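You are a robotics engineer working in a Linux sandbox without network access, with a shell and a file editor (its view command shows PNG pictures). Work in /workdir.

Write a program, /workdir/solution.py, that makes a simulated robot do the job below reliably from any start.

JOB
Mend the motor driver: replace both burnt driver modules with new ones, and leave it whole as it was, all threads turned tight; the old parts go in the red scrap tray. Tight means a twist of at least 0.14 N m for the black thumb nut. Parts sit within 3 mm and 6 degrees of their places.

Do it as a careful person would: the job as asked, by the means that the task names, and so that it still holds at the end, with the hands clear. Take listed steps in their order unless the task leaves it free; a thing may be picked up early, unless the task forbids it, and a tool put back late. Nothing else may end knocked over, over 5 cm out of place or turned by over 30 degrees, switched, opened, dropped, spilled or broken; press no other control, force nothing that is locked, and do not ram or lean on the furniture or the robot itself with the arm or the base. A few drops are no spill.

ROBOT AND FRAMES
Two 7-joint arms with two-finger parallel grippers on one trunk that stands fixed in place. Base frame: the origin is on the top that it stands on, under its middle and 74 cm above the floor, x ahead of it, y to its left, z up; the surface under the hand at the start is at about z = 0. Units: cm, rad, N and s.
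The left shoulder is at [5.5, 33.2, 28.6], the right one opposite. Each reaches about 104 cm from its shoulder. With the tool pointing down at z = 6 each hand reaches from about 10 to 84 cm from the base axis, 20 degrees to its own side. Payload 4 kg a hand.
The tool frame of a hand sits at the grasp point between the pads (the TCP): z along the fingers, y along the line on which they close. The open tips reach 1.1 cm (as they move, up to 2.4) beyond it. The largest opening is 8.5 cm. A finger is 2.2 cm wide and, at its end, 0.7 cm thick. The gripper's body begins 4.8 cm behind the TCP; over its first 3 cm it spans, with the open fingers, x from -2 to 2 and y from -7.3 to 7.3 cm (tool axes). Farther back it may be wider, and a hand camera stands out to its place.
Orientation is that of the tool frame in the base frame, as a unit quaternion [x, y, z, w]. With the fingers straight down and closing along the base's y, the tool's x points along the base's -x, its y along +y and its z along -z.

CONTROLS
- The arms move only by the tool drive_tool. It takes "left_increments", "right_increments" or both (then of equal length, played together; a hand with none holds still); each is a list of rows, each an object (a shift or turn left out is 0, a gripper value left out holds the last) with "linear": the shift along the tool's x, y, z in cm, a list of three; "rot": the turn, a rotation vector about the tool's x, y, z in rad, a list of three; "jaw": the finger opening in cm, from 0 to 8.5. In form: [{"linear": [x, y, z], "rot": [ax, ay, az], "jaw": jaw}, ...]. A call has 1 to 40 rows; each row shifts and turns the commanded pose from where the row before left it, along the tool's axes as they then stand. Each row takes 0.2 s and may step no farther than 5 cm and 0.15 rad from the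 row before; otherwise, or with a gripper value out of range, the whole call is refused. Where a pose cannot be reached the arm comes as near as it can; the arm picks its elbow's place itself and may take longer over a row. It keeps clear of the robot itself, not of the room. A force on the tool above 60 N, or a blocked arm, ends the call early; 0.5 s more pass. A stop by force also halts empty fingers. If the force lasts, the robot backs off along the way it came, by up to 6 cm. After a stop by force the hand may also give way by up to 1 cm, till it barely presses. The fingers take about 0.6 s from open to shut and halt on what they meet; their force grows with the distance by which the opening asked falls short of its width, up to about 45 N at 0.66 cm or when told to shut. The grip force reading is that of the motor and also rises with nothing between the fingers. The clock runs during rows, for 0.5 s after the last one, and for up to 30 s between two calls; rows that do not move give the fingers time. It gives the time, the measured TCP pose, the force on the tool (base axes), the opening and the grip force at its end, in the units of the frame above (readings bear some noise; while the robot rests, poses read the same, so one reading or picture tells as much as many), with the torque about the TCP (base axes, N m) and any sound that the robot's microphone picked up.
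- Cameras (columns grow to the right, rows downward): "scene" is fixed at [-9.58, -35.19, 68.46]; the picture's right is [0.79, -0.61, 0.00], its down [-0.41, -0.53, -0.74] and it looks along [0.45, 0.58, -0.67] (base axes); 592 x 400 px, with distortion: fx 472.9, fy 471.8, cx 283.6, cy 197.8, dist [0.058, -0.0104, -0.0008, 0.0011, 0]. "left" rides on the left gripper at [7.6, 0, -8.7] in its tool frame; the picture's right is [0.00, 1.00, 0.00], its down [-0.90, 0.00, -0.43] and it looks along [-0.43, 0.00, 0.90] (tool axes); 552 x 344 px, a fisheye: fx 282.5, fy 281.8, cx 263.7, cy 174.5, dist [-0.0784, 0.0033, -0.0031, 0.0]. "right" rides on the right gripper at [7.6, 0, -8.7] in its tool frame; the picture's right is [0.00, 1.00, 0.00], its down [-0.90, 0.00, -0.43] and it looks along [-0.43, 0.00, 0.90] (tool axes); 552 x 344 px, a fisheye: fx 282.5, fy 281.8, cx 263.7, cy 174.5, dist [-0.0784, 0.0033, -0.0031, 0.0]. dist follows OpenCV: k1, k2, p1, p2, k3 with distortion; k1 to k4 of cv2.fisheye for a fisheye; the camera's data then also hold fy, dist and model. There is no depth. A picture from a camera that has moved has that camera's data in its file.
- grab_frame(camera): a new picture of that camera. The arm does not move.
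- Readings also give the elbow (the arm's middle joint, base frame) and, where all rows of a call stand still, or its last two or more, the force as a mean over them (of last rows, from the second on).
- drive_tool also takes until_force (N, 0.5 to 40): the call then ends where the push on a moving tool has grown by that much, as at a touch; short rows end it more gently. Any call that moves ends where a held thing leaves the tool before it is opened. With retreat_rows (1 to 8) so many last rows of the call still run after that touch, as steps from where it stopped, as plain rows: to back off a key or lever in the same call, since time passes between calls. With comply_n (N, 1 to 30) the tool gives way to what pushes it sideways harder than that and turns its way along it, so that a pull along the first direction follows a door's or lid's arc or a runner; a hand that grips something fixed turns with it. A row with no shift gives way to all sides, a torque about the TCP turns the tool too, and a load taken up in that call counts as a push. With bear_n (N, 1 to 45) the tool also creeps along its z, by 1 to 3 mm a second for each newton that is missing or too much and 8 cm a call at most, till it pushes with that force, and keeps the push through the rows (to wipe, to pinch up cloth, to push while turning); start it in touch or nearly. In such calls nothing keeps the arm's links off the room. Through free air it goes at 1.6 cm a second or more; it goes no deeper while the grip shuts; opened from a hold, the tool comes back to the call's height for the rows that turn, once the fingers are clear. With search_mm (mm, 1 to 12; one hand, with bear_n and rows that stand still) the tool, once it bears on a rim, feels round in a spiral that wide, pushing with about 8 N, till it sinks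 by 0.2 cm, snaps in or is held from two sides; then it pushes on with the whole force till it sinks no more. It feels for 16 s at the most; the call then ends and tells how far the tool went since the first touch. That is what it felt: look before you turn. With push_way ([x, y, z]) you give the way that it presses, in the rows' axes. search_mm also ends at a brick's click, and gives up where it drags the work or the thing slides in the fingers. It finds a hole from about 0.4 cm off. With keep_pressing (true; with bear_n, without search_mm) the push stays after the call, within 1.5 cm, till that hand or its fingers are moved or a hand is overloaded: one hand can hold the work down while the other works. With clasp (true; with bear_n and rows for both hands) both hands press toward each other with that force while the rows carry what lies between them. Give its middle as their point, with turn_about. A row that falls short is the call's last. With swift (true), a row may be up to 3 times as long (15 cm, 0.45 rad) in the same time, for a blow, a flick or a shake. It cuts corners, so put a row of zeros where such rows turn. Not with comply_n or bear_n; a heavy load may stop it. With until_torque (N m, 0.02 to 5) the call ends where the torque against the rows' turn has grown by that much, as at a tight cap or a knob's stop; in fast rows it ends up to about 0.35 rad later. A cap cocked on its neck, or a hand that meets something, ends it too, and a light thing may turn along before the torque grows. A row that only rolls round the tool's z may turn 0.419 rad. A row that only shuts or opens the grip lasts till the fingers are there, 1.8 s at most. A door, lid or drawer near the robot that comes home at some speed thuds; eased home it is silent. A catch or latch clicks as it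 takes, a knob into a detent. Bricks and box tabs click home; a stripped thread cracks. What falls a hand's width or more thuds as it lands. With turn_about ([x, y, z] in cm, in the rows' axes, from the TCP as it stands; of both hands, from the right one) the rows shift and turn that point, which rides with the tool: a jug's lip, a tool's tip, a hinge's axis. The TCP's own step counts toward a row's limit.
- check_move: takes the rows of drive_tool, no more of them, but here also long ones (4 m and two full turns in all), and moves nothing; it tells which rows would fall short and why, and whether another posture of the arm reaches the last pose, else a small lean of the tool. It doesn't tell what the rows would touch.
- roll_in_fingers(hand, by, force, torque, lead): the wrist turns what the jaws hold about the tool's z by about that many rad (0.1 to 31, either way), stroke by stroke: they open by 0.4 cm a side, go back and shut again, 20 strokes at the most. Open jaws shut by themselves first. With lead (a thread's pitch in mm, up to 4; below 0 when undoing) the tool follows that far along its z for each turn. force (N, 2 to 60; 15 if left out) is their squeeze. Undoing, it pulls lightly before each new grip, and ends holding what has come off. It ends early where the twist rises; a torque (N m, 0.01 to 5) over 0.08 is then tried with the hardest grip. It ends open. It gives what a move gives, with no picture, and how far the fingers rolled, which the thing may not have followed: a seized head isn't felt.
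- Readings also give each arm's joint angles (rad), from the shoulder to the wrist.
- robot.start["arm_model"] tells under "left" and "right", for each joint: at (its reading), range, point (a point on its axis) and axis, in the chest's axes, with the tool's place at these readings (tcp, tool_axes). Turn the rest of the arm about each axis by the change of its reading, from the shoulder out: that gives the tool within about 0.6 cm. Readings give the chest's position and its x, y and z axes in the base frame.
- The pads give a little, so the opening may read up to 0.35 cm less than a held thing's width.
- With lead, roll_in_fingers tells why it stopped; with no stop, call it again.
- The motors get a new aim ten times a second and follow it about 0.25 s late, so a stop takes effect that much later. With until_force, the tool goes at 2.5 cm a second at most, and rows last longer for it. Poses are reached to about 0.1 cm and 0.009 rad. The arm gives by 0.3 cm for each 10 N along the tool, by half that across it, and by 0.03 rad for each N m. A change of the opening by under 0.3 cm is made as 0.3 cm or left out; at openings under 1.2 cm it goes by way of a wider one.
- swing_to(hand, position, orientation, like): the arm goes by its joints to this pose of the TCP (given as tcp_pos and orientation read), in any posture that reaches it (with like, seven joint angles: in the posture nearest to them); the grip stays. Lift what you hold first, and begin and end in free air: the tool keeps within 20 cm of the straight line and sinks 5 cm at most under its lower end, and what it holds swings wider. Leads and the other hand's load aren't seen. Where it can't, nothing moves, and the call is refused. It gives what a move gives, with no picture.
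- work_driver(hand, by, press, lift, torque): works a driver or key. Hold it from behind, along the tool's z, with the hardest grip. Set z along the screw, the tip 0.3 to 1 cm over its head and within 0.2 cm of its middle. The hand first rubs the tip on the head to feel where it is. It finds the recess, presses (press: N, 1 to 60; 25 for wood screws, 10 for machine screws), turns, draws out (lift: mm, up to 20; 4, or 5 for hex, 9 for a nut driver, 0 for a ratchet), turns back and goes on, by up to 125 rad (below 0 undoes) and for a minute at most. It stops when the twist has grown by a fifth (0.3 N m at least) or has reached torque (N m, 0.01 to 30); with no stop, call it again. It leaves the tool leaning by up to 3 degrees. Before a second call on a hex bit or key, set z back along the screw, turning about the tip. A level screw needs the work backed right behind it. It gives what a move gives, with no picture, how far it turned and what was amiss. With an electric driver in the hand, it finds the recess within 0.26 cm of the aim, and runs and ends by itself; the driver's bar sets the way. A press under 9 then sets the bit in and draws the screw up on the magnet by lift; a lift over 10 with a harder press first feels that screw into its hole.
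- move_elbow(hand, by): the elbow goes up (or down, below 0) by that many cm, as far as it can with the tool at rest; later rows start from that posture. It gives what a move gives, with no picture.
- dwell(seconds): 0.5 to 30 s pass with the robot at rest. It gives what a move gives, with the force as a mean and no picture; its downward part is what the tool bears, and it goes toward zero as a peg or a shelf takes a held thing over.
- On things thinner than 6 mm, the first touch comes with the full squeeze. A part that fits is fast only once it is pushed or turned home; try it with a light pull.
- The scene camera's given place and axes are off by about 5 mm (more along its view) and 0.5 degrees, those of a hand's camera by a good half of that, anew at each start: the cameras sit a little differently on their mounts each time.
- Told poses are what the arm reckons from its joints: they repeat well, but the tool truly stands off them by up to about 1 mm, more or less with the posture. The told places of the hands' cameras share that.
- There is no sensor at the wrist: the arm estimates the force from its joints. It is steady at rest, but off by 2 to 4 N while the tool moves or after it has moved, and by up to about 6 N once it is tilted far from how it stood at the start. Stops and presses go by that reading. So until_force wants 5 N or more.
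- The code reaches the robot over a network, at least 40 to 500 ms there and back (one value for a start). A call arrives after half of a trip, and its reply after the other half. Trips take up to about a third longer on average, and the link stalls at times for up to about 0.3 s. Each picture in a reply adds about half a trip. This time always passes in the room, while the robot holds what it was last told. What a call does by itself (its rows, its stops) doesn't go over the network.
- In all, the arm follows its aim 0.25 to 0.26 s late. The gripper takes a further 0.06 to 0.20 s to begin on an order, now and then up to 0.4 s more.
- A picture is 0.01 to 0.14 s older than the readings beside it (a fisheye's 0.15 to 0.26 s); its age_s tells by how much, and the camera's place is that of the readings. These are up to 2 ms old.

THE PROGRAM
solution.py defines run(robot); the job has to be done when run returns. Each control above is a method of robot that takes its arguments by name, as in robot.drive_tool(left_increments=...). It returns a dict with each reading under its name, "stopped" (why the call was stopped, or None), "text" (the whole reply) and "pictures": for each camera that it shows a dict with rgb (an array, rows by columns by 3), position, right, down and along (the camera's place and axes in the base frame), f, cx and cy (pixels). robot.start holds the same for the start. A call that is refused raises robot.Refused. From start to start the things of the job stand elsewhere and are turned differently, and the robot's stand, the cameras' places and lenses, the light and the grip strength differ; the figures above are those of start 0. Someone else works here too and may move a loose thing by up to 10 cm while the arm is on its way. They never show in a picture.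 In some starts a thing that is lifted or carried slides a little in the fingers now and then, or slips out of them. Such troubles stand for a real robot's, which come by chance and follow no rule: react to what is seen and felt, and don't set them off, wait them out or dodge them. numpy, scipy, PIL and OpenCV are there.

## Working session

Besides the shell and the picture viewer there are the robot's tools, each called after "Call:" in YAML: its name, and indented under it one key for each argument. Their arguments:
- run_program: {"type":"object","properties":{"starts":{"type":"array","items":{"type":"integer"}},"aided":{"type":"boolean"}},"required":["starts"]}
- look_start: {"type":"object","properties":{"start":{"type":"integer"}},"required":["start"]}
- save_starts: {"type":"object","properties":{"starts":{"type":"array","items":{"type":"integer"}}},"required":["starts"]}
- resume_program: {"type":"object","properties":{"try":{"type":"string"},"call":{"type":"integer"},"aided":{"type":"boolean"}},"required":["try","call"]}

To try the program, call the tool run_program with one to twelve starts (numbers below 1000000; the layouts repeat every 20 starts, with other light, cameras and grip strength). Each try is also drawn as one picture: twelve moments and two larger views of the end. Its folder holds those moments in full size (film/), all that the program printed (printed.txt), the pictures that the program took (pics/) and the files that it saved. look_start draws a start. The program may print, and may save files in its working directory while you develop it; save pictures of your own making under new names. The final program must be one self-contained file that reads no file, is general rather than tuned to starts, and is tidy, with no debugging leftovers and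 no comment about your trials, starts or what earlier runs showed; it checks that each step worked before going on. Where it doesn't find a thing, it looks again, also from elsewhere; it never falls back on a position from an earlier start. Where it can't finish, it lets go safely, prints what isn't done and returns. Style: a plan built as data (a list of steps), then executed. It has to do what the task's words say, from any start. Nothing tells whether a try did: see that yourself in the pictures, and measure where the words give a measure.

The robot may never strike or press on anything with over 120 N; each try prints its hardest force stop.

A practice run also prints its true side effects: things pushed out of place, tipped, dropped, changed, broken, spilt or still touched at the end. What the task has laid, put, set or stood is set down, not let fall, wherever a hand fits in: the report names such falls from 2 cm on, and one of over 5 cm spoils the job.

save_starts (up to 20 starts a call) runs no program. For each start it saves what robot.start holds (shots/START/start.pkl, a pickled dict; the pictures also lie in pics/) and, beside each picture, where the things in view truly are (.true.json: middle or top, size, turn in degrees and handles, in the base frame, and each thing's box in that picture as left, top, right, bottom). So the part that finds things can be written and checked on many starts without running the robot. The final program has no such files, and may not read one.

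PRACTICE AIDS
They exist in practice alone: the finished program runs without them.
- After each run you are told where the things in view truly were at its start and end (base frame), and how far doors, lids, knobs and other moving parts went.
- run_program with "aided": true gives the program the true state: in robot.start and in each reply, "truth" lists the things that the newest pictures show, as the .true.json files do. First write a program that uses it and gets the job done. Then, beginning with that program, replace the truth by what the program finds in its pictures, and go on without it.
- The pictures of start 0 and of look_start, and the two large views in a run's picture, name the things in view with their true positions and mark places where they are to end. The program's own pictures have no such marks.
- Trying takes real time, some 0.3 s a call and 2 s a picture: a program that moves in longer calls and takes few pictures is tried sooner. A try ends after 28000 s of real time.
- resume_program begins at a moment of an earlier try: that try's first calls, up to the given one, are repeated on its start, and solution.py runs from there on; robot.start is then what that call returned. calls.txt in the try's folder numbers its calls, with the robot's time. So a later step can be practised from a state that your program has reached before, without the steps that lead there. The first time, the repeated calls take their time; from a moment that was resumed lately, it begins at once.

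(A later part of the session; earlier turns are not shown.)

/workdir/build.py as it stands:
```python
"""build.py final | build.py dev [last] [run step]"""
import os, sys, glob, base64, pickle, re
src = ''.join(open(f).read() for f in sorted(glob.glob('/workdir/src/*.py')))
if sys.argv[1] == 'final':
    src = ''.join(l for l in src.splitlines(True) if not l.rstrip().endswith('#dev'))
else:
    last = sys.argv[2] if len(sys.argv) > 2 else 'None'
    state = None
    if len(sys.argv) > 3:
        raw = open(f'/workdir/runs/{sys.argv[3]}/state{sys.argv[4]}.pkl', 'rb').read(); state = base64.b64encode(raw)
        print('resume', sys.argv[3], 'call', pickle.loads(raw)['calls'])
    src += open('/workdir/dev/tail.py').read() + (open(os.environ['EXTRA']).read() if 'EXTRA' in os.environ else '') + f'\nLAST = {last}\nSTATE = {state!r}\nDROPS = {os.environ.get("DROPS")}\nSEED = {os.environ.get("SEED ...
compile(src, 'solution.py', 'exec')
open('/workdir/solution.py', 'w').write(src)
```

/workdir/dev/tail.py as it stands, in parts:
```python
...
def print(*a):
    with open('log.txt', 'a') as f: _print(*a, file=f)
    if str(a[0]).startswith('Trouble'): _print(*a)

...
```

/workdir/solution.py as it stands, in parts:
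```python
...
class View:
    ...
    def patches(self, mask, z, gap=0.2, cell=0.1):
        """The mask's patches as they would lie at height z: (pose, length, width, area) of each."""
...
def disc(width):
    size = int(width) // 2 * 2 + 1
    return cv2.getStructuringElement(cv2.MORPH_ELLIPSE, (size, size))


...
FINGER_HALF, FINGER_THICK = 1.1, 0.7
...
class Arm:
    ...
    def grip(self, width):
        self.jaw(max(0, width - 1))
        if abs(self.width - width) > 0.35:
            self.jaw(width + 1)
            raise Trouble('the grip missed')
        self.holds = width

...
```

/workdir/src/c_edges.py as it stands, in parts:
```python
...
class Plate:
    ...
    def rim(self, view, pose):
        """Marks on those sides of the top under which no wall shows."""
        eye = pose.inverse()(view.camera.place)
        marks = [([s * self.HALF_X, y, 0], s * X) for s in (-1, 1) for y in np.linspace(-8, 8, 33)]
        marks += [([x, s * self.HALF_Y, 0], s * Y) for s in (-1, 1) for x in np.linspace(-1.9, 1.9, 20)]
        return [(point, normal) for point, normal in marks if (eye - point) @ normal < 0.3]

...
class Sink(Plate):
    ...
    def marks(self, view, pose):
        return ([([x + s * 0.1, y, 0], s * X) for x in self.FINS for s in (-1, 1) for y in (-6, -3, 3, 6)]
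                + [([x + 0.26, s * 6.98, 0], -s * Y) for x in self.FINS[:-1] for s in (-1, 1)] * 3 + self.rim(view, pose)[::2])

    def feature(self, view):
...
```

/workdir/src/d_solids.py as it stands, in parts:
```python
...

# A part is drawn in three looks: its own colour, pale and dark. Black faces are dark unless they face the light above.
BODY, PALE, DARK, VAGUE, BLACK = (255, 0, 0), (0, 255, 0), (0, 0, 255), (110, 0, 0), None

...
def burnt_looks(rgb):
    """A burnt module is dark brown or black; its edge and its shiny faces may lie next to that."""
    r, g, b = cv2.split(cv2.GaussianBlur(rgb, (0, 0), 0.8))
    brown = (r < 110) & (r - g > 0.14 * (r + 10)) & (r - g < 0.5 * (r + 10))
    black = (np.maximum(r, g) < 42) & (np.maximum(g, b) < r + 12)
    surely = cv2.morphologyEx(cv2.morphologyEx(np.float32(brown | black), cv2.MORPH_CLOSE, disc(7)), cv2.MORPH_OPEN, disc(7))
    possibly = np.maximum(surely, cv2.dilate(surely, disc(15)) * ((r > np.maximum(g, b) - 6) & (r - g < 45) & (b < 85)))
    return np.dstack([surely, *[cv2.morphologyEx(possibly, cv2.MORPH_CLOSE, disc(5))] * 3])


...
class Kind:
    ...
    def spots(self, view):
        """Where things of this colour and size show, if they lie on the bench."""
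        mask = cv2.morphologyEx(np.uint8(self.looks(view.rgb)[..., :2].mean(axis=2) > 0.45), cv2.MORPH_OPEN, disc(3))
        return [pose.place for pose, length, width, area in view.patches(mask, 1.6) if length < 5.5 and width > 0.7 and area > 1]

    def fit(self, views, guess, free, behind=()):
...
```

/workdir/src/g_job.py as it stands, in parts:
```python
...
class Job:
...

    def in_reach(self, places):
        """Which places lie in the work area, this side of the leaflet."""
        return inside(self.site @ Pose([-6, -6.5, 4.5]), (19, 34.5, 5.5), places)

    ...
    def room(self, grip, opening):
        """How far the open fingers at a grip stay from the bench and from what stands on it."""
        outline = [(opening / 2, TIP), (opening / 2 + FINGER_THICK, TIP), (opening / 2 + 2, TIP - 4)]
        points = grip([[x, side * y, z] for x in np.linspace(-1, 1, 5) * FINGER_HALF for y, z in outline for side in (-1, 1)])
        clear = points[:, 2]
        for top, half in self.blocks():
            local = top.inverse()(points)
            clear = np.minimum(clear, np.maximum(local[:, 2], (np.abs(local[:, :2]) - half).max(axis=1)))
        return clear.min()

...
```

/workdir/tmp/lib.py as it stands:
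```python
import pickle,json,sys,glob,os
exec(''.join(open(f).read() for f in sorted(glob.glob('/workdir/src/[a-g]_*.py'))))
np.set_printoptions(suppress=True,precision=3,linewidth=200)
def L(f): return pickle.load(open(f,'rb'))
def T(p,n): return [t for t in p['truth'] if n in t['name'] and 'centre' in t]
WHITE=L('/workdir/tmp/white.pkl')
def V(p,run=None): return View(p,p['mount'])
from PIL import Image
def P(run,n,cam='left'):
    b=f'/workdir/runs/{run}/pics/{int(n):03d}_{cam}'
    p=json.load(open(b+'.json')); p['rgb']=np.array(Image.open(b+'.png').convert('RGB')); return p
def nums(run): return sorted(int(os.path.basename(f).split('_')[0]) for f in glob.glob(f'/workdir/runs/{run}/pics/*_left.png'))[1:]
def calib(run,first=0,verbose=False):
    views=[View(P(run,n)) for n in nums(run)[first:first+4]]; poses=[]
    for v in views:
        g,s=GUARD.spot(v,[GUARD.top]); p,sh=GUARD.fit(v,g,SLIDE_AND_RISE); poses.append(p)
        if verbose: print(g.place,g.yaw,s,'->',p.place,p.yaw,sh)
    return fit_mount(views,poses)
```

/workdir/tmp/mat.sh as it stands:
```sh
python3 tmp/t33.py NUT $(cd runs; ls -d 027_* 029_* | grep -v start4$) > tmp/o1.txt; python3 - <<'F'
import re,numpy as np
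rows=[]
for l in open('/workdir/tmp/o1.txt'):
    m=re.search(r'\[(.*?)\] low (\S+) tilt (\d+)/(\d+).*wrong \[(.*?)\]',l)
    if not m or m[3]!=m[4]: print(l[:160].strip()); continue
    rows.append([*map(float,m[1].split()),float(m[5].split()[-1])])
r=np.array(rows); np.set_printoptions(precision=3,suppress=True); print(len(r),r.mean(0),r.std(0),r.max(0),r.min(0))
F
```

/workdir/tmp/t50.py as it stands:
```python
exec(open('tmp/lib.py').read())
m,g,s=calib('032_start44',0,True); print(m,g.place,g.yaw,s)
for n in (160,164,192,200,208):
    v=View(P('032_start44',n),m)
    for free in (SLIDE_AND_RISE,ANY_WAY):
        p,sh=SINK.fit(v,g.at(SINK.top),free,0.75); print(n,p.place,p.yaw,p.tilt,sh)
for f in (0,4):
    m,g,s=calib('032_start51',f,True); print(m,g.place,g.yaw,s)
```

```bash
cd /workdir && sed -i 's/,free,0.75)/,free)/' tmp/t50.py && (python3 tmp/t50.py > tmp/o50.txt & bash tmp/mat.sh; wait); cat tmp/o50.txt
```

```text
76 [0.013 0.006 0.    0.017] [0.072 0.05  0.    0.004] [ 0.168  0.133 -0.     0.03 ] [-0.193 -0.097 -0.     0.01 ]
[33.37 12.46  7.5 ] 0.0 0.8910191059112549 -> [33.328 12.432  7.615] -0.06305203565810216 0.9224806201550387
[33.89 12.16  7.5 ] 0.0 0.9164637327194214 -> [33.785 12.054  7.632] -0.14641272340875117 0.8933333333333333
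[33.3  11.59  7.5 ] 0.0 0.883242666721344 -> [33.391 11.635  7.608] -0.109125029937326 0.9224806201550387
[33.89 11.86  7.5 ] 0.0 0.90642911195755 -> [33.801 12.066  7.655] -0.08376225039013273 0.9414634146341463
[ 0.008  0.253  0.3   -0.003  0.001 -0.001] [33.367 12.031  7.5  ] -0.04722567028003004 0.8977777777777778
160 [33.293 11.92   5.411] -0.11409470177426204 0.0 0.976878612716763
160 [33.293 11.922  5.43 ] -0.1186754438262594 0.28928256935762187 0.976878612716763
164 [33.29  11.932  5.383] -0.08520633577995634 0.0 0.976878612716763
164 [33.292 11.924  5.445] -0.0793192491326868 0.4927115544700775 0.9710982658959537
192 [33.284 11.921  5.384] -0.11311003961134171 0.0 0.9710982658959537
192 [33.286 11.914  5.451] -0.09996284309840182 0.5317275873163632 0.9710982658959537
200 [33.313 11.816  5.528] -0.13603162820241563 0.0 0.9923664122137404
200 [33.312 11.801  5.505] -0.17290731201813475 0.4111529896673583 0.9923664122137404
208 [33.279 11.944  5.347] -0.09866541999409843 0.0 0.976878612716763
208 [33.28  11.949  5.397] -0.10604402374589708 0.4366876364943966 0.976878612716763
[33.32 12.13  7.5 ] 0.0 0.8716942071914673 -> [33.433 12.021  7.421] 0.2212886469829293 0.8992248062015504
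[33.9  12.09  7.5 ] 0.0 0.8664791584014893 -> [33.578 12.197  7.386] 0.3222239302392183 0.8977777777777778
[33.82 11.97  7.5 ] 0.0 0.8677803874015808 -> [33.743 12.032  7.349] 0.22261136942111767 0.9263565891472868
[33.65 11.77  7.5 ] 0.0 0.9148867726325989 -> [33.521 12.128  7.407] 0.15395350123761395 0.9414634146341463
[ 0.211  0.091 -0.127  0.002 -0.003  0.003] [33.588 12.017  7.5  ] 0.037185203661655286 0.8977777777777778
[33.39 12.16  7.5 ] 0.0 0.8603354692459106 -> [33.427 12.015  7.415] 0.21512824656534357 0.9263565891472868
[33.73 12.14  7.5 ] 0.0 0.8896245360374451 -> [33.57  12.198  7.391] 0.33019675156881517 0.8933333333333333
[33.69 12.03  7.5 ] 0.0 0.8637832403182983 -> [33.731 12.032  7.405] 0.22661594575372104 0.9302325581395349
[33.56 11.8   7.5 ] 0.0 0.8987489342689514 -> [33.498 12.125  7.352] 0.3305285019630137 0.9414634146341463
[ 0.245  0.125 -0.124  0.005 -0.005  0.002] [33.58  12.025  7.5  ] 0.11591179425643457 0.8933333333333333
```

```bash
cd /workdir && python3 build.py final && python3 - <<'F'
import ast,re,collections
src=open('solution.py').read(); tree=ast.parse(src)
words=collections.Counter(re.findall(r'[A-Za-z_]\w*',src))
names=set()
for n in ast.walk(tree):
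    if isinstance(n,(ast.FunctionDef,ast.ClassDef)): names.add(n.name)
    if isinstance(n,ast.Name) and isinstance(n.ctx,ast.Store): names.add(n.id)
    if isinstance(n,ast.Attribute) and isinstance(n.ctx,ast.Store): names.add(n.attr)
    if isinstance(n,ast.arg): names.add(n.arg)
print('used once:',[n for n in names if words[n]==1])
print(len(src.splitlines()),max(map(len,src.splitlines())), [i+1 for i,l in enumerate(src.splitlines()) if len(l)>125])
print([l for l in src.splitlines() if 'print(' in l])
F
cp tmp/final/solution_032.py solution.py; python3 tmp/t52.py 2>&1 | tail -5; cat tmp/t52.py
```

```text
used once: ['run', '__call__', '__matmul__']
1470 129 [315, 500, 688, 862]
['            print(f\'Trouble with "{name}": {trouble}\')', "            print(f'Trouble with letting go: {trouble}')", "            print('Not done: ' + '; '.join(name for name, *_ in PLAN[number:]))", "    print('The driver is mended.')"]
Traceback (most recent call last):
  File "/workdir/tmp/t52.py", line 11, in <module>
    q,sh=pl.fit(v,g,free,0.75); out+=f' | {q.place-t["centre"]} {q.tilt:.0f} {sh:.2f}'
         ~~~~~~^^^^^^^^^^^^^^^
TypeError: Plate.fit() takes 4 positional arguments but 5 were given
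exec(open('tmp/lib.py').read())
cases=[('031_start22',SINK,(377,380,382,385,388,391,399,402,417,419,422)),('031_start22',GUARD,(105,)),('029_start7',GUARD,(347,)),('031_start27',SINK,(140,150))]
for run,pl,ns in cases:
  for n in ns:
    p=L(f'runs/{run}/p{n:03d}.pkl'); v=V(p); site=Pose(*p['site']); t=T(p,pl.name)[0]
    def allowed(pp):
        x,y,_=np.moveaxis(site.inverse()(pp),-1,0); return (-25<x)&(x<13)&(-41<y)&(y<28)
    t0=time.time(); g,s=pl.spot(v,np.arange(2,9,1.),allowed); t1=time.time()
    out=''
    for free in (SLIDE_AND_RISE,ANY_WAY):
        q,sh=pl.fit(v,g,free,0.75); out+=f' | {q.place-t["centre"]} {q.tilt:.0f} {sh:.2f}'
    print(run,n,'tcp',p['tcp'][2].round(),g.place-t['centre'],round(g.yaw),round(s,2),out,round(t1-t0,1),round(time.time()-t1,1))
```

```bash
cd /workdir && python3 - <<'F'
def sub(p,a,b):
    s=open(p).read(); assert a in s,(p,a); open(p,'w').write(s.replace(a,b))
sub('src/d_solids.py',"""# A part is drawn in three looks: its own colour, pale and dark. Black faces are dark unless they face the light above.
BODY, PALE, DARK, VAGUE, BLACK = (255, 0, 0), (0, 255, 0), (0, 0, 255), (110, 0, 0), None""",
"""# A part is drawn in three looks, one to a channel: its own colour, pale and dark.
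BODY, PALE, DARK, VAGUE = (255, 0, 0), (0, 255, 0), (0, 0, 255), (110, 0, 0)
BLACK = None   # no fixed look: such a face shines where it faces the light above, and is dark elsewhere""")
sub('src/d_solids.py',"""    surely = cv2.morphologyEx(cv2.morphologyEx(np.float32(brown | black), cv2.MORPH_CLOSE, disc(7)), cv2.MORPH_OPEN, disc(7))
""","""    surely = cv2.morphologyEx(np.float32(brown | black), cv2.MORPH_CLOSE, disc(7))
    surely = cv2.morphologyEx(surely, cv2.MORPH_OPEN, disc(7))
""")
sub('src/d_solids.py',"""        return [pose.place for pose, length, width, area in view.patches(mask, 1.6) if length < 5.5 and width > 0.7 and area > 1]""",
"""        return [pose.place for pose, length, width, area in view.patches(mask, 1.6)
                if length < 5.5 and width > 0.7 and area > 1]""")
sub('src/c_edges.py',"""                + [([x + 0.26, s * 6.98, 0], -s * Y) for x in self.FINS[:-1] for s in (-1, 1)] * 3 + self.rim(view, pose)[::2])""",
"""                + [([x + 0.26, s * 6.98, 0], -s * Y) for x in self.FINS[:-1] for s in (-1, 1)] * 3
                + self.rim(view, pose)[::2])""")
sub('src/g_job.py',"""        points = grip([[x, side * y, z] for x in np.linspace(-1, 1, 5) * FINGER_HALF for y, z in outline for side in (-1, 1)])""",
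"""        across = np.linspace(-1, 1, 5) * FINGER_HALF
        points = grip([[x, side * y, z] for x in across for y, z in outline for side in (-1, 1)])""")
s=open('src/g_job.py').read().replace('in_reach','in_work_area'); open('src/g_job.py','w').write(s)
F
python3 build.py final && awk 'length>125' solution.py; cp -r src tmp/src_v035 && cp solution.py tmp/final/solution_035.py
```

```text
        return self.drive([{'linear': (shift @ a / count).tolist(), 'rot': Rotation.from_matrix(a.T @ b).as_rotvec().tolist()}
```

Call:
run_program:
  starts: [52,53,54,55,56,57,58,59,60,61,62,63]

```text
start 52: the program ran to its end; ended at 1416 s after 505 calls; force stops 0; side effects: none; picture: runs/035_start52/film.png
truly, at the start (base frame, cm): heat sink middle [33.5, 12.0, 4.5], turned -90.0 degrees; fan block middle [33.5, 12.0, 6.0], turned -90.0 degrees; yellow fan guard middle [33.5, 12.0, 7.1], turned -90.0 degrees; red driver module middle [21.7, -1.6, 1.8], turned -90.0 degrees; red driver module middle [20.2, -10.8, 0.8], turned 87.0 degrees; black thumb nut middle [33.5, 19.8, 8.2], turned -90.0 degrees; black thumb nut middle [33.5, 4.2, 8.2], turned -90.0 degrees; red scrap tray top [37.0, -6.5, 1.4], turned -90.0 degrees; red scrap tray middle [37.0, -6.5, 2.1], turned -90.0 degrees; driver leaflet middle [57.6, 10.4, 13.3], turned -92.0 degrees; driver chassis middle [33.5, 12.0, 4.6], turned -90.0 degrees; yellow cloth middle [32.7, -30.8, 2.3], its own corners [[42.0, -29.8, 0.1], [38.1, -36.1, 0.1], [27.2, -34.9, 0.1], [29.7, -21.2, 1.0]], 22% lying open; repair fixture board middle [33.5, 14.0, 1.0], turned -90.0 degrees
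truly, at the end (base frame, cm): heat sink middle [33.5, 12.0, 4.5], turned -90.0 degrees; fan block middle [33.5, 12.0, 6.0], turned -90.0 degrees; yellow fan guard middle [33.5, 12.1, 7.1], turned -90.0 degrees; black thumb nut middle [33.6, 19.8, 8.2], turned 70.0 degrees; black thumb nut middle [33.5, 4.2, 8.2], turned 153.0 degrees; burnt driver module middle [37.1, -8.4, 2.2], turned 90.0 degrees; burnt driver module middle [37.0, -4.3, 2.2], turned 90.0 degrees; red scrap tray top [37.1, -6.4, 1.4], turned -90.0 degrees; driver chassis middle [33.6, 12.0, 4.6], turned -91.0 degrees; repair fixture board middle [33.5, 14.0, 1.0], turned -90.0 degrees; servo box middle [23.5, -56.0, 1.7], turned -87.0 degrees; yellow cloth middle [32.7, -30.8, 2.3], its own corners [[42.0, -29.8, 0.1], [38.1, -36.1, 0.1], [27.2, -34.9, 0.1], [29.7, -21.2, 1.0]], 22% lying open; driver leaflet middle [57.6, 10.4, 13.3], turned -92.0 degrees; logger box middle [7.5, -56.0, 2.0], turned -87.0 degrees; screen box middle [29.5, -73.0, 1.5], turned -87.0 degrees; red scrap tray middle [37.1, -6.4, 2.1], turned -90.0 degrees
truly, parts that move: brown carton left top flap turns from 90 (shut) to 0 (open) degrees: 0 at the start, 0 to 0 on the way, 0 at the end
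The driver is mended.

start 53: the program ran to its end; ended at 1274 s after 527 calls; force stops 0; side effects: none; picture: runs/035_start53/film.png
truly, at the start (base frame, cm): heat sink middle [33.5, 12.0, 4.5], turned -90.0 degrees; fan block middle [33.5, 12.0, 6.0], turned -90.0 degrees; yellow fan guard middle [33.5, 12.0, 7.1], turned -90.0 degrees; red driver module middle [29.5, -4.0, 1.8], turned -105.0 degrees; red driver module middle [25.6, -15.2, 0.8], turned -168.0 degrees; black thumb nut middle [33.5, 19.8, 8.2], turned -90.0 degrees; black thumb nut middle [33.5, 4.2, 8.2], turned -90.0 degrees; red scrap tray top [37.0, -6.5, 1.4], turned -90.0 degrees; driver leaflet middle [60.5, 17.9, 13.3], turned -85.0 degrees; red scrap tray middle [37.0, -6.5, 2.1], turned -90.0 degrees; repair fixture board middle [33.5, 14.0, 1.0], turned -90.0 degrees; driver chassis middle [33.5, 12.0, 4.6], turned -90.0 degrees; yellow cloth middle [32.7, -30.8, 2.3], its own corners [[42.0, -29.8, 0.1], [38.1, -36.1, 0.1], [27.2, -34.9, 0.1], [29.7, -21.2, 1.0]], 22% lying open
truly, at the end (base frame, cm): heat sink middle [33.5, 11.9, 4.5], turned -91.0 degrees; fan block middle [33.5, 11.9, 6.0], turned -91.0 degrees; yellow fan guard middle [33.5, 11.9, 7.1], turned -91.0 degrees; black thumb nut middle [33.6, 19.8, 8.2], turned 40.0 degrees; black thumb nut middle [33.4, 4.2, 8.2], turned 71.0 degrees; burnt driver module middle [36.9, -8.7, 2.2], turned 90.0 degrees; burnt driver module middle [36.6, -4.3, 2.2], turned 90.0 degrees; red scrap tray top [37.0, -6.5, 1.4], turned -90.0 degrees; driver chassis middle [33.5, 12.0, 4.6], turned -91.0 degrees; repair fixture board middle [33.5, 14.0, 1.0], turned -90.0 degrees; servo box middle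 [23.5, -56.0, 1.7], turned -87.0 degrees; yellow cloth middle [32.7, -30.8, 2.3], its own corners [[42.0, -29.8, 0.1], [38.1, -36.1, 0.1], [27.2, -34.9, 0.1], [29.7, -21.2, 1.0]], 22% lying open; logger box middle [7.5, -56.0, 2.0], turned -87.0 degrees; screen box middle [29.5, -73.0, 1.5], turned -87.0 degrees; driver leaflet middle [60.5, 17.9, 13.3], turned -85.0 degrees; red scrap tray middle [37.0, -6.5, 2.1], turned -90.0 degrees
truly, parts that move: brown carton left top flap turns from 90 (shut) to 0 (open) degrees: 0 at the start, 0 to 0 on the way, 0 at the end
The driver is mended.

start 54: the program ran to its end; ended at 1205 s after 488 calls; force stops 0; side effects: none; picture: runs/035_start54/film.png
truly, at the start (base frame, cm): heat sink middle [28.5, 17.0, 4.5], turned -90.0 degrees; fan block middle [28.5, 17.0, 6.0], turned -90.0 degrees; yellow fan guard middle [28.5, 17.0, 7.1], turned -90.0 degrees; red driver module middle [14.8, 8.8, 0.8], turned 160.0 degrees; red driver module middle [13.8, -6.9, 0.8], turned 26.0 degrees; black thumb nut middle [28.5, 24.8, 8.2], turned -90.0 degrees; black thumb nut middle [28.5, 9.2, 8.2], turned -90.0 degrees; red scrap tray top [32.0, -1.5, 1.4], turned -90.0 degrees; driver leaflet middle [55.9, 10.4, 13.3], turned -93.0 degrees; red scrap tray middle [32.0, -1.5, 2.1], turned -90.0 degrees; driver chassis middle [28.5, 17.0, 4.6], turned -90.0 degrees; repair fixture board middle [28.5, 19.0, 1.0], turned -90.0 degrees; yellow cloth middle [27.7, -25.8, 2.3], its own corners [[37.0, -24.8, 0.1], [33.1, -31.1, 0.1], [22.2, -29.9, 0.1], [24.7, -16.2, 1.0]], 22% lying open
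truly, at the end (base frame, cm): heat sink middle [28.5, 17.0, 4.5], turned -90.0 degrees; fan block middle [28.5, 17.0, 6.0], turned -90.0 degrees; yellow fan guard middle [28.6, 17.0, 7.1], turned -91.0 degrees; black thumb nut middle [28.6, 24.8, 8.2], turned -64.0 degrees; black thumb nut middle [28.4, 9.2, 8.2], turned 25.0 degrees; burnt driver module middle [32.0, -3.6, 2.2], turned 90.0 degrees; burnt driver module middle [32.2, 0.4, 2.2], turned 90.0 degrees; red scrap tray top [32.0, -1.5, 1.4], turned -90.0 degrees; driver chassis middle [28.5, 17.0, 4.6], turned -91.0 degrees; repair fixture board middle [28.5, 19.0, 1.0], turned -90.0 degrees; servo box middle [18.5, -51.0, 1.7], turned -87.0 degrees; screen box middle [24.5, -68.0, 1.5], turned -87.0 degrees; carton leaflet middle [49.4, -65.0, 13.3], turned -90.0 degrees; brown carton left top flap middle [14.5, -67.0, 0.8], turned to 0.0 degrees (shut 90.0, open 0.0); yellow cloth middle [27.7, -25.8, 2.3], its own corners [[37.0, -24.8, 0.1], [33.1, -31.1, 0.1], [22.2, -29.9, 0.1], [24.7, -16.2, 1.0]], 22% lying open; red scrap tray middle [32.0, -1.5, 2.1], turned -90.0 degrees
truly, parts that move: brown carton left wall turns from 90 (shut) to 0 (open) degrees: 2 at the start, 2 to 2 on the way, 2 at the end; brown carton left bottom flap turns from 90 (shut) to 0 (open) degrees: 0 at the start, 0 to 0 on the way, 0 at the end; brown carton left top flap turns from 90 (shut) to 0 (open) degrees: 0 at the start, 0 to 0 on the way, 0 at the end
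The driver is mended.

start 55: the program ran to its end; ended at 1268 s after 502 calls; force stops 0; side effects: none; picture: runs/035_start55/film.png
truly, at the start (base frame, cm): heat sink middle [28.5, 12.0, 4.5], turned -90.0 degrees; fan block middle [28.5, 12.0, 6.0], turned -90.0 degrees; yellow fan guard middle [28.5, 12.0, 7.1], turned -90.0 degrees; red driver module middle [18.3, 0.1, 1.8], turned 0.0 degrees; red driver module middle [11.8, -10.4, 0.8], turned 131.0 degrees; black thumb nut middle [28.5, 19.8, 8.2], turned -90.0 degrees; black thumb nut middle [28.5, 4.2, 8.2], turned -90.0 degrees; red scrap tray top [32.0, -6.5, 1.4], turned -90.0 degrees; driver leaflet middle [55.6, 14.7, 13.3], turned -91.0 degrees; red scrap tray middle [32.0, -6.5, 2.1], turned -90.0 degrees; driver chassis middle [28.5, 12.0, 4.6], turned -90.0 degrees; yellow cloth middle [27.7, -30.8, 2.3], its own corners [[37.0, -29.8, 0.1], [33.1, -36.1, 0.1], [22.2, -34.9, 0.1], [24.7, -21.2, 1.0]], 22% lying open; repair fixture board middle [28.5, 14.0, 1.0], turned -90.0 degrees
truly, at the end (base frame, cm): heat sink middle [28.6, 11.9, 4.5], turned -91.0 degrees; fan block middle [28.5, 11.9, 6.0], turned -91.0 degrees; yellow fan guard middle [28.5, 11.9, 7.1], turned -91.0 degrees; black thumb nut middle [28.6, 19.8, 8.2], turned 12.0 degrees; black thumb nut middle [28.4, 4.2, 8.2], turned 78.0 degrees; burnt driver module middle [32.0, -8.5, 2.2], turned 90.0 degrees; burnt driver module middle [31.9, -4.5, 2.2], turned 90.0 degrees; red scrap tray top [32.0, -6.5, 1.4], turned -90.0 degrees; driver chassis middle [28.5, 12.0, 4.6], turned -91.0 degrees; repair fixture board middle [28.5, 14.0, 1.0], turned -90.0 degrees; servo box middle [18.5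, -56.0, 1.7], turned -87.0 degrees; yellow cloth middle [27.7, -30.8, 2.3], its own corners [[37.0, -29.8, 0.1], [33.1, -36.1, 0.1], [22.2, -34.9, 0.1], [24.7, -21.2, 1.0]], 22% lying open; carton leaflet middle [49.4, -70.0, 13.3], turned -90.0 degrees; screen box middle [24.5, -73.0, 1.5], turned -87.0 degrees; red scrap tray middle [32.0, -6.5, 2.1], turned -90.0 degrees; driver leaflet middle [55.6, 14.7, 13.3], turned -91.0 degrees
truly, parts that move: brown carton left wall turns from 90 (shut) to 0 (open) degrees: 2 at the start, 2 to 2 on the way, 2 at the end; brown carton left top flap turns from 90 (shut) to 0 (open) degrees: 0 at the start, 0 to 0 on the way, 0 at the end
The driver is mended.

start 56: the program ran to its end; ended at 1387 s after 545 calls; force stops 0; side effects: none; picture: runs/035_start56/film.png
truly, at the start (base frame, cm): heat sink middle [33.5, 12.0, 4.5], turned -90.0 degrees; fan block middle [33.5, 12.0, 6.0], turned -90.0 degrees; yellow fan guard middle [33.5, 12.0, 7.1], turned -90.0 degrees; red driver module middle [21.6, -5.3, 1.8], turned 178.0 degrees; red driver module middle [21.7, -17.4, 0.8], turned -106.0 degrees; black thumb nut middle [33.5, 19.8, 8.2], turned -90.0 degrees; black thumb nut middle [33.5, 4.2, 8.2], turned -90.0 degrees; red scrap tray top [37.0, -6.5, 1.4], turned -90.0 degrees; red scrap tray middle [37.0, -6.5, 2.1], turned -90.0 degrees; driver leaflet middle [59.7, 7.5, 13.3], turned -86.0 degrees; yellow cloth middle [32.7, -30.8, 2.3], its own corners [[42.0, -29.8, 0.1], [38.1, -36.1, 0.1], [27.2, -34.9, 0.1], [29.7, -21.2, 1.0]], 22% lying open; driver chassis middle [33.5, 12.0, 4.6], turned -90.0 degrees; repair fixture board middle [33.5, 14.0, 1.0], turned -90.0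 degrees
truly, at the end (base frame, cm): heat sink middle [33.4, 12.0, 4.5], turned -90.0 degrees; fan block middle [33.4, 12.0, 6.0], turned -90.0 degrees; yellow fan guard middle [33.5, 12.0, 7.1], turned -90.0 degrees; black thumb nut middle [33.4, 19.9, 8.2], turned 48.0 degrees; black thumb nut middle [33.5, 4.3, 8.2], turned 87.0 degrees; burnt driver module middle [37.2, -8.4, 2.2], turned 90.0 degrees; burnt driver module middle [37.0, -4.1, 2.2], turned 89.0 degrees; red scrap tray top [37.0, -6.5, 1.4], turned -90.0 degrees; driver chassis middle [33.5, 12.1, 4.6], turned -90.0 degrees; repair fixture board middle [33.5, 14.0, 1.0], turned -90.0 degrees; servo box middle [23.5, -56.0, 1.7], turned -87.0 degrees; yellow cloth middle [32.7, -30.8, 2.3], its own corners [[42.0, -29.8, 0.1], [38.1, -36.1, 0.1], [27.2, -34.9, 0.1], [29.7, -21.2, 1.0]], 22% lying open; logger box middle [7.5, -56.0, 2.0], turned -87.0 degrees; screen box middle [29.5, -73.0, 1.5], turned -87.0 degrees; red scrap tray middle [37.0, -6.5, 2.1], turned -90.0 degrees; brown carton left top flap middle [19.5, -72.0, 0.8], turned to 0.0 degrees (shut 90.0, open 0.0)
truly, parts that move: brown carton left top flap turns from 90 (shut) to 0 (open) degrees: 0 at the start, 0 to 0 on the way, 0 at the end; brown carton front top flap turns from 90 (shut) to 0 (open) degrees: 0 at the start, 0 to 0 on the way, 0 at the end; brown carton left wall turns from 90 (shut) to 0 (open) degrees: 2 at the start, 2 to 2 on the way, 2 at the end
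The driver is mended.

start 57: the program ran to its end; ended at 1315 s after 546 calls; force stops 0; side effects: none; picture: runs/035_start57/film.png
truly, at the start (base frame, cm): heat sink middle [33.5, 17.0, 4.5], turned -90.0 degrees; fan block middle [33.5, 17.0, 6.0], turned -90.0 degrees; yellow fan guard middle [33.5, 17.0, 7.1], turned -90.0 degrees; red driver module middle [20.2, 7.5, 0.8], turned 90.0 degrees; red driver module middle [20.4, -2.9, 0.8], turned -101.0 degrees; black thumb nut middle [33.5, 24.8, 8.2], turned -90.0 degrees; black thumb nut middle [33.5, 9.2, 8.2], turned -90.0 degrees; red scrap tray top [37.0, -1.5, 1.4], turned -90.0 degrees; red scrap tray middle [37.0, -1.5, 2.1], turned -90.0 degrees; driver chassis middle [33.5, 17.0, 4.6], turned -90.0 degrees; yellow cloth middle [32.7, -25.8, 2.3], its own corners [[42.0, -24.8, 0.1], [38.1, -31.1, 0.1], [27.2, -29.9, 0.1], [29.7, -16.2, 1.0]], 22% lying open; repair fixture board middle [33.5, 19.0, 1.0], turned -90.0 degrees; driver leaflet middle [61.9, 20.5, 13.3], turned -93.0 degrees
truly, at the end (base frame, cm): heat sink middle [33.5, 17.0, 4.5], turned -90.0 degrees; fan block middle [33.5, 17.0, 6.0], turned -91.0 degrees; yellow fan guard middle [33.5, 16.9, 7.1], turned -91.0 degrees; black thumb nut middle [33.6, 24.8, 8.2], turned 3.0 degrees; black thumb nut middle [33.4, 9.2, 8.2], turned 47.0 degrees; burnt driver module middle [37.0, -3.4, 2.2], turned 90.0 degrees; burnt driver module middle [37.1, 0.3, 2.2], turned 90.0 degrees; red scrap tray top [37.0, -1.5, 1.4], turned -90.0 degrees; driver chassis middle [33.5, 17.0, 4.6], turned -91.0 degrees; repair fixture board middle [33.5, 19.0, 1.0], turned -90.0 degrees; servo box middle [23.5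, -51.0, 1.7], turned -87.0 degrees; screen box middle [29.5, -68.0, 1.5], turned -87.0 degrees; brown carton left top flap middle [19.5, -67.0, 0.8], turned to 0.0 degrees (shut 90.0, open 0.0); logger box middle [7.5, -51.0, 2.0], turned -87.0 degrees; yellow cloth middle [32.7, -25.8, 2.3], its own corners [[42.0, -24.8, 0.1], [38.1, -31.1, 0.1], [27.2, -29.9, 0.1], [29.7, -16.2, 1.0]], 22% lying open; brown carton front top flap middle [19.9, -70.5, 0.2], turned to 0.0 degrees (shut 90.0, open 0.0)
truly, parts that move: brown carton left top flap turns from 90 (shut) to 0 (open) degrees: 0 at the start, 0 to 0 on the way, 0 at the end; brown carton front top flap turns from 90 (shut) to 0 (open) degrees: 0 at the start, 0 to 0 on the way, 0 at the end; brown carton left wall turns from 90 (shut) to 0 (open) degrees: 2 at the start, 2 to 2 on the way, 2 at the end
Trouble with "screw on the left nut": the nut is no longer where it was
The driver is mended.

start 58: the program ran to its end; ended at 1144 s after 480 calls; force stops 0; side effects: none; picture: runs/035_start58/film.png
truly, at the start (base frame, cm): heat sink middle [33.5, 12.0, 4.5], turned -90.0 degrees; fan block middle [33.5, 12.0, 6.0], turned -90.0 degrees; yellow fan guard middle [33.5, 12.0, 7.1], turned -90.0 degrees; red driver module middle [21.9, -6.0, 1.8], turned 175.0 degrees; red driver module middle [20.0, -16.7, 0.8], turned 46.0 degrees; black thumb nut middle [33.5, 19.8, 8.2], turned -90.0 degrees; black thumb nut middle [33.5, 4.2, 8.2], turned -90.0 degrees; red scrap tray top [39.1, -2.8, 1.4], turned -180.0 degrees; red scrap tray middle [39.1, -2.8, 2.1], turned -180.0 degrees; yellow cloth middle [32.7, -30.8, 2.3], its own corners [[42.0, -29.8, 0.1], [38.1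, -36.1, 0.1], [27.2, -34.9, 0.1], [29.7, -21.2, 1.0]], 22% lying open; driver chassis middle [33.5, 12.0, 4.6], turned -90.0 degrees; repair fixture board middle [33.5, 14.0, 1.0], turned -90.0 degrees; driver leaflet middle [60.2, 17.4, 13.3], turned -89.0 degrees
truly, at the end (base frame, cm): heat sink middle [33.6, 12.0, 4.5], turned -91.0 degrees; fan block middle [33.5, 12.1, 6.0], turned -91.0 degrees; yellow fan guard middle [33.5, 12.1, 7.1], turned -91.0 degrees; black thumb nut middle [33.6, 19.9, 8.2], turned 93.0 degrees; black thumb nut middle [33.4, 4.3, 8.2], turned 47.0 degrees; burnt driver module middle [41.1, -2.7, 2.2], turned 180.0 degrees; burnt driver module middle [37.1, -2.7, 2.2], turned 0.0 degrees; red scrap tray top [39.1, -2.8, 1.4], turned -180.0 degrees; driver chassis middle [33.5, 12.1, 4.6], turned -91.0 degrees; repair fixture board middle [33.5, 14.0, 1.0], turned -90.0 degrees; servo box middle [23.5, -56.0, 1.7], turned -87.0 degrees; yellow cloth middle [32.7, -30.8, 2.3], its own corners [[42.0, -29.8, 0.1], [38.1, -36.1, 0.1], [27.2, -34.9, 0.1], [29.7, -21.2, 1.0]], 22% lying open; red scrap tray middle [39.1, -2.8, 2.1], turned -180.0 degrees; logger box middle [7.5, -56.0, 2.0], turned -87.0 degrees; screen box middle [29.5, -73.0, 1.5], turned -87.0 degrees; driver leaflet middle [60.2, 17.4, 13.3], turned -89.0 degrees
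truly, parts that move: brown carton left top flap turns from 90 (shut) to 0 (open) degrees: 0 at the start, 0 to 0 on the way, 0 at the end; brown carton front top flap turns from 90 (shut) to 0 (open) degrees: 0 at the start, 0 to 0 on the way, 0 at the end; brown carton left wall turns from 90 (shut) to 0 (open) degrees: 2 at the start, 2 to 2 on the way, 2 at the end
The driver is mended.

start 59: the program ran to its end; ended at 1228 s after 537 calls; force stops 0; side effects: none; picture: runs/035_start59/film.png
truly, at the start (base frame, cm): heat sink middle [33.5, 12.0, 4.5], turned -90.0 degrees; fan block middle [33.5, 12.0, 6.0], turned -90.0 degrees; yellow fan guard middle [33.5, 12.0, 7.1], turned -90.0 degrees; red driver module middle [25.2, -0.9, 1.8], turned 135.0 degrees; red driver module middle [26.7, -11.4, 1.8], turned 165.0 degrees; black thumb nut middle [33.5, 19.8, 8.2], turned -90.0 degrees; black thumb nut middle [33.5, 4.2, 8.2], turned -90.0 degrees; red scrap tray top [35.6, -8.9, 1.4], turned -5.0 degrees; red scrap tray middle [35.6, -8.9, 2.1], turned -5.0 degrees; driver leaflet middle [60.9, 7.4, 13.3], turned -94.0 degrees; repair fixture board middle [33.5, 14.0, 1.0], turned -90.0 degrees; driver chassis middle [33.5, 12.0, 4.6], turned -90.0 degrees; yellow cloth middle [32.7, -30.8, 2.3], its own corners [[42.0, -29.8, 0.1], [38.1, -36.1, 0.1], [27.2, -34.9, 0.1], [29.7, -21.2, 1.0]], 22% lying open
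truly, at the end (base frame, cm): heat sink middle [33.6, 12.1, 4.5], turned -91.0 degrees; fan block middle [33.5, 12.1, 6.0], turned -91.0 degrees; yellow fan guard middle [33.4, 12.0, 7.1], turned -91.0 degrees; black thumb nut middle [33.6, 19.9, 8.2], turned 44.0 degrees; black thumb nut middle [33.4, 4.3, 8.2], turned 121.0 degrees; burnt driver module middle [37.5, -9.1, 2.2], turned 174.0 degrees; burnt driver module middle [33.8, -8.6, 2.2], turned -5.0 degrees; red scrap tray top [35.6, -8.9, 1.4], turned -5.0 degrees; driver chassis middle [33.5, 12.1, 4.6], turned -91.0 degrees; repair fixture board middle [33.5, 14.0, 1.0], turned -90.0 degrees; servo box middle [23.5, -56.0, 1.7], turned -87.0 degrees; yellow cloth middle [32.7, -30.8, 2.3], its own corners [[42.0, -29.8, 0.1], [38.1, -36.1, 0.1], [27.2, -34.9, 0.1], [29.7, -21.2, 1.0]], 22% lying open; logger box middle [7.5, -56.0, 2.0], turned -87.0 degrees; screen box middle [29.5, -73.0, 1.5], turned -87.0 degrees; brown carton left top flap middle [19.5, -72.0, 0.8], turned to 0.0 degrees (shut 90.0, open 0.0); red scrap tray middle [35.6, -8.9, 2.1], turned -5.0 degrees
truly, parts that move: brown carton front top flap turns from 90 (shut) to 0 (open) degrees: 0 at the start, 0 to 0 on the way, 0 at the end; brown carton left top flap turns from 90 (shut) to 0 (open) degrees: 0 at the start, 0 to 0 on the way, 0 at the end
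Trouble with "screw on the right nut": the nut is no longer where it was
The driver is mended.

start 60: the program ran to its end; ended at 391 s after 131 calls; force stops 1, the hardest at 60 N; side effects: none; picture: runs/035_start60/film.png
truly, at the start (base frame, cm): heat sink middle [33.5, 17.0, 4.5], turned -90.0 degrees; fan block middle [33.5, 17.0, 6.0], turned -90.0 degrees; yellow fan guard middle [33.5, 17.0, 7.1], turned -90.0 degrees; red driver module middle [28.7, -0.7, 1.8], turned 178.0 degrees; red driver module middle [25.3, -12.8, 0.8], turned 86.0 degrees; black thumb nut middle [33.5, 24.8, 8.2], turned -90.0 degrees; black thumb nut middle [33.5, 9.2, 8.2], turned -90.0 degrees; red scrap tray top [37.0, -1.5, 1.4], turned -90.0 degrees; red scrap tray middle [37.0, -1.5, 2.1], turned -90.0 degrees; yellow cloth middle [32.7, -25.8, 2.3], its own corners [[42.0, -24.8, 0.1], [38.1, -31.1, 0.1], [27.2, -29.9, 0.1], [29.7, -16.2, 1.0]], 22% lying open; driver leaflet middle [59.4, 12.9, 13.3], turned -91.0 degrees; driver chassis middle [33.5, 17.0, 4.6], turned -90.0 degrees; repair fixture board middle [33.5, 19.0, 1.0], turned -90.0 degrees
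truly, at the end (base frame, cm): heat sink middle [33.4, 16.9, 4.5], turned -90.0 degrees; fan block middle [33.4, 16.9, 6.0], turned -90.0 degrees; yellow fan guard middle [41.7, 18.8, 1.5], turned -91.0 degrees; red driver module middle [28.7, -0.7, 1.8], turned 178.0 degrees; red driver module middle [25.3, -12.8, 0.8], turned 86.0 degrees; black thumb nut middle [36.5, 32.0, 1.9], turned 113.0 degrees; black thumb nut middle [40.5, 31.9, 1.9], turned 158.0 degrees; red scrap tray top [37.0, -1.5, 1.4], turned -90.0 degrees; driver chassis middle [33.5, 17.0, 4.6], turned -90.0 degrees; repair fixture board middle [33.5, 19.0, 1.0], turned -90.0 degrees; servo box middle [23.5, -51.0, 1.7], turned -87.0 degrees; driver leaflet middle [59.4, 12.9, 13.3], turned -91.0 degrees; red scrap tray middle [37.0, -1.5, 2.1], turned -90.0 degrees; screen box middle [29.5, -68.0, 1.5], turned -87.0 degrees; brown carton left top flap middle [19.5, -67.0, 0.8], turned to 0.0 degrees (shut 90.0, open 0.0); logger box middle [7.5, -51.0, 2.0], turned -87.0 degrees
truly, parts that move: brown carton left top flap turns from 90 (shut) to 0 (open) degrees: 0 at the start, 0 to 0 on the way, 0 at the end
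Trouble with "take off the fan guard": it slipped out of the fingers
Trouble with "take off the fan guard": the fingers met something
Trouble with "take off the fan guard": the fingers met something
Trouble with "take off the fan guard": the fingers met something
Not done: take off the fan guard; take off the fan block; take off the heat sink; find the burnt modules; scrap the first burnt module; fit the first new module; scrap the second burnt module; fit the second new module; put on the heat sink; put on the fan block; put on the fan guard; screw on the left nut; screw on the right nut; withdraw

start 61: the program ran to its end; ended at 1297 s after 510 calls; force stops 0; side effects: none; picture: runs/035_start61/film.png
truly, at the start (base frame, cm): heat sink middle [28.5, 7.0, 4.5], turned -90.0 degrees; fan block middle [28.5, 7.0, 6.0], turned -90.0 degrees; yellow fan guard middle [28.5, 7.0, 7.1], turned -90.0 degrees; red driver module middle [14.4, -5.5, 0.8], turned 45.0 degrees; red driver module middle [13.4, -12.8, 0.8], turned 147.0 degrees; black thumb nut middle [28.5, 14.8, 8.2], turned -90.0 degrees; black thumb nut middle [28.5, -0.8, 8.2], turned -90.0 degrees; red scrap tray top [30.8, -12.6, 1.4], turned -61.0 degrees; driver leaflet middle [52.8, 9.6, 13.3], turned -93.0 degrees; red scrap tray middle [30.8, -12.6, 2.1], turned -61.0 degrees; driver chassis middle [28.5, 7.0, 4.6], turned -90.0 degrees; repair fixture board middle [28.5, 9.0, 1.0], turned -90.0 degrees; yellow cloth middle [27.7, -35.8, 2.3], its own corners [[37.0, -34.8, 0.1], [33.1, -41.1, 0.1], [22.2, -39.9, 0.1], [24.7, -26.2, 1.0]], 22% lying open
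truly, at the end (base frame, cm): heat sink middle [28.5, 7.0, 4.5], turned -91.0 degrees; fan block middle [28.5, 7.0, 6.0], turned -91.0 degrees; yellow fan guard middle [28.5, 6.9, 7.1], turned -91.0 degrees; black thumb nut middle [28.6, 14.8, 8.2], turned 25.0 degrees; black thumb nut middle [28.4, -0.8, 8.2], turned 115.0 degrees; burnt driver module middle [31.9, -14.5, 2.2], turned 119.0 degrees; burnt driver module middle [29.9, -10.7, 2.2], turned -61.0 degrees; red scrap tray top [30.8, -12.6, 1.4], turned -61.0 degrees; driver chassis middle [28.5, 7.0, 4.6], turned -91.0 degrees; repair fixture board middle [28.5, 9.0, 1.0], turned -90.0 degrees; yellow cloth middle [27.7, -35.8, 2.3], its own corners [[37.0, -34.8, 0.1], [33.1, -41.1, 0.1], [22.2, -39.9, 0.1], [24.7, -26.2, 1.0]], 22% lying open; servo box middle [18.5, -61.0, 1.7], turned -87.0 degrees; driver leaflet middle [52.8, 9.6, 13.3], turned -93.0 degrees; red scrap tray middle [30.8, -12.6, 2.1], turned -61.0 degrees; carton leaflet middle [49.4, -75.0, 13.3], turned -90.0 degrees; screen box middle [24.5, -78.0, 1.5], turned -87.0 degrees
The driver is mended.

start 62: the program ran to its end; ended at 1295 s after 508 calls; force stops 0; side effects: none; picture: runs/035_start62/film.png
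truly, at the start (base frame, cm): heat sink middle [33.5, 7.0, 4.5], turned -90.0 degrees; fan block middle [33.5, 7.0, 6.0], turned -90.0 degrees; yellow fan guard middle [33.5, 7.0, 7.1], turned -90.0 degrees; red driver module middle [29.2, -6.6, 1.8], turned 137.0 degrees; red driver module middle [24.4, -12.1, 1.8], turned 139.0 degrees; black thumb nut middle [33.5, 14.8, 8.2], turned -90.0 degrees; black thumb nut middle [33.5, -0.8, 8.2], turned -90.0 degrees; red scrap tray top [37.0, -11.5, 1.4], turned -90.0 degrees; driver leaflet middle [58.7, 11.3, 13.3], turned -89.0 degrees; repair fixture board middle [33.5, 9.0, 1.0], turned -90.0 degrees; driver chassis middle [33.5, 7.0, 4.6], turned -90.0 degrees; red scrap tray middle [37.0, -11.5, 2.1], turned -90.0 degrees; yellow cloth middle [32.7, -35.8, 2.3], its own corners [[42.0, -34.8, 0.1], [38.1, -41.1, 0.1], [27.2, -39.9, 0.1], [29.7, -26.2, 1.0]], 22% lying open
truly, at the end (base frame, cm): heat sink middle [33.5, 6.9, 4.5], turned -91.0 degrees; fan block middle [33.5, 6.9, 6.0], turned -91.0 degrees; yellow fan guard middle [33.5, 6.9, 7.1], turned -91.0 degrees; black thumb nut middle [33.6, 14.8, 8.2], turned 68.0 degrees; black thumb nut middle [33.4, -0.8, 8.2], turned 116.0 degrees; burnt driver module middle [37.0, -13.4, 2.2], turned 90.0 degrees; burnt driver module middle [36.9, -9.4, 2.2], turned 90.0 degrees; red scrap tray top [37.0, -11.5, 1.4], turned -90.0 degrees; driver chassis middle [33.5, 7.0, 4.6], turned -91.0 degrees; repair fixture board middle [33.5, 9.0, 1.0], turned -90.0 degrees; servo box middle [23.5, -61.0, 1.7], turned -87.0 degrees; yellow cloth middle [32.7, -35.8, 2.3], its own corners [[42.0, -34.8, 0.1], [38.1, -41.1, 0.1], [27.2, -39.9, 0.1], [29.7, -26.2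, 1.0]], 22% lying open; driver leaflet middle [58.7, 11.3, 13.3], turned -89.0 degrees; red scrap tray middle [37.0, -11.5, 2.1], turned -90.0 degrees; logger box middle [7.5, -61.0, 2.0], turned -87.0 degrees; screen box middle [29.5, -78.0, 1.5], turned -87.0 degrees
truly, parts that move: brown carton left top flap turns from 90 (shut) to 0 (open) degrees: 0 at the start, 0 to 0 on the way, 0 at the end
The driver is mended.

start 63: the program ran to its end; ended at 1241 s after 495 calls; force stops 0; side effects: none; picture: runs/035_start63/film.png
truly, at the start (base frame, cm): heat sink middle [28.5, 17.0, 4.5], turned -90.0 degrees; fan block middle [28.5, 17.0, 6.0], turned -90.0 degrees; yellow fan guard middle [28.5, 17.0, 7.1], turned -90.0 degrees; red driver module middle [19.2, 3.2, 1.8], turned -79.0 degrees; red driver module middle [19.0, -12.3, 0.8], turned -140.0 degrees; black thumb nut middle [28.5, 24.8, 8.2], turned -90.0 degrees; black thumb nut middle [28.5, 9.2, 8.2], turned -90.0 degrees; red scrap tray top [30.6, 1.8, 1.4], turned -180.0 degrees; red scrap tray middle [30.6, 1.8, 2.1], turned -180.0 degrees; driver chassis middle [28.5, 17.0, 4.6], turned -90.0 degrees; repair fixture board middle [28.5, 19.0, 1.0], turned -90.0 degrees; driver leaflet middle [54.5, 18.5, 13.3], turned -86.0 degrees; yellow cloth middle [27.7, -25.8, 2.3], its own corners [[37.0, -24.8, 0.1], [33.1, -31.1, 0.1], [22.2, -29.9, 0.1], [24.7, -16.2, 1.0]], 22% lying open
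truly, at the end (base frame, cm): heat sink middle [28.6, 16.9, 4.5], turned -90.0 degrees; fan block middle [28.6, 16.9, 6.0], turned -90.0 degrees; yellow fan guard middle [28.6, 16.9, 7.1], turned -90.0 degrees; black thumb nut middle [28.6, 24.8, 8.2], turned 40.0 degrees; black thumb nut middle [28.5, 9.2, 8.2], turned 82.0 degrees; burnt driver module middle [32.6, 1.8, 2.2], turned 179.0 degrees; burnt driver module middle [28.6, 2.1, 2.2], turned 0.0 degrees; red scrap tray top [30.6, 1.8, 1.4], turned 180.0 degrees; driver chassis middle [28.6, 17.0, 4.6], turned -90.0 degrees; repair fixture board middle [28.5, 19.0, 1.0], turned -90.0 degrees; servo box middle [18.5, -51.0, 1.7], turned -87.0 degrees; screen box middle [24.5, -68.0, 1.5], turned -87.0 degrees; carton leaflet middle [49.4, -65.0, 13.3], turned -90.0 degrees; red scrap tray middle [30.6, 1.8, 2.1], turned 180.0 degrees; driver leaflet middle [54.5, 18.5, 13.3], turned -86.0 degrees; brown carton left top flap middle [14.5, -67.0, 0.8], turned to 0.0 degrees (shut 90.0, open 0.0)
truly, parts that move: brown carton left top flap turns from 90 (shut) to 0 (open) degrees: 0 at the start, 0 to 0 on the way, 0 at the end; brown carton front top flap turns from 90 (shut) to 0 (open) degrees: 0 at the start, 0 to 0 on the way, 0 at the end
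The driver is mended.
```

```bash
cd /workdir && cmp solution.py tmp/final/solution_035.py && sed -n 80,140p runs/035_start60/calls.txt | cut -c1-260; ls runs/035_start60/pics | grep png
```

```text
80 327.4 s drive_tool
81 330.2 s drive_tool
82 331.2 s drive_tool
83 332.4 s drive_tool
84 333.6 s drive_tool
85 334.5 s swing_to
86 334.9 s grab_frame
87 338.3 s swing_to
88 338.8 s grab_frame
89 341.5 s drive_tool
90 343.3 s swing_to
91 343.7 s grab_frame
92 345.5 s drive_tool
93 346.3 s drive_tool
94 347.9 s drive_tool
95 348.9 s drive_tool
96 350.2 s drive_tool
97 351.8 s drive_tool
98 352.6 s drive_tool
99 353.4 s drive_tool
100 354.2 s drive_tool
101 355.0 s swing_to
102 356.4 s drive_tool
103 357.9 s swing_to
104 358.3 s grab_frame
105 362.7 s drive_tool
106 364.3 s drive_tool
107 365.3 s drive_tool
108 366.1 s drive_tool
109 367.1 s drive_tool
110 367.9 s drive_tool
111 368.7 s swing_to
112 369.7 s drive_tool
113 371.0 s swing_to
114 371.4 s grab_frame
115 373.0 s drive_tool
116 374.4 s drive_tool
117 376.2 s drive_tool
118 377.0 s drive_tool
119 378.2 s drive_tool
120 378.9 s drive_tool
121 379.8 s swing_to
122 381.0 s drive_tool
123 381.9 s swing_to
124 382.3 s grab_frame
125 384.0 s drive_tool
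126 385.3 s drive_tool
127 387.1 s drive_tool
128 387.9 s drive_tool
129 389.2 s drive_tool
130 390.0 s drive_tool
131 390.8 s swing_to
000_left.png
000_right.png
000_scene.png
017_left.png
020_left.png
023_left.png
027_left.png
031_left.png
072_left.png
075_left.png
078_left.png
115_left.png
117_left.png
120_left.png
134_left.png
145_left.png
155_left.png
```

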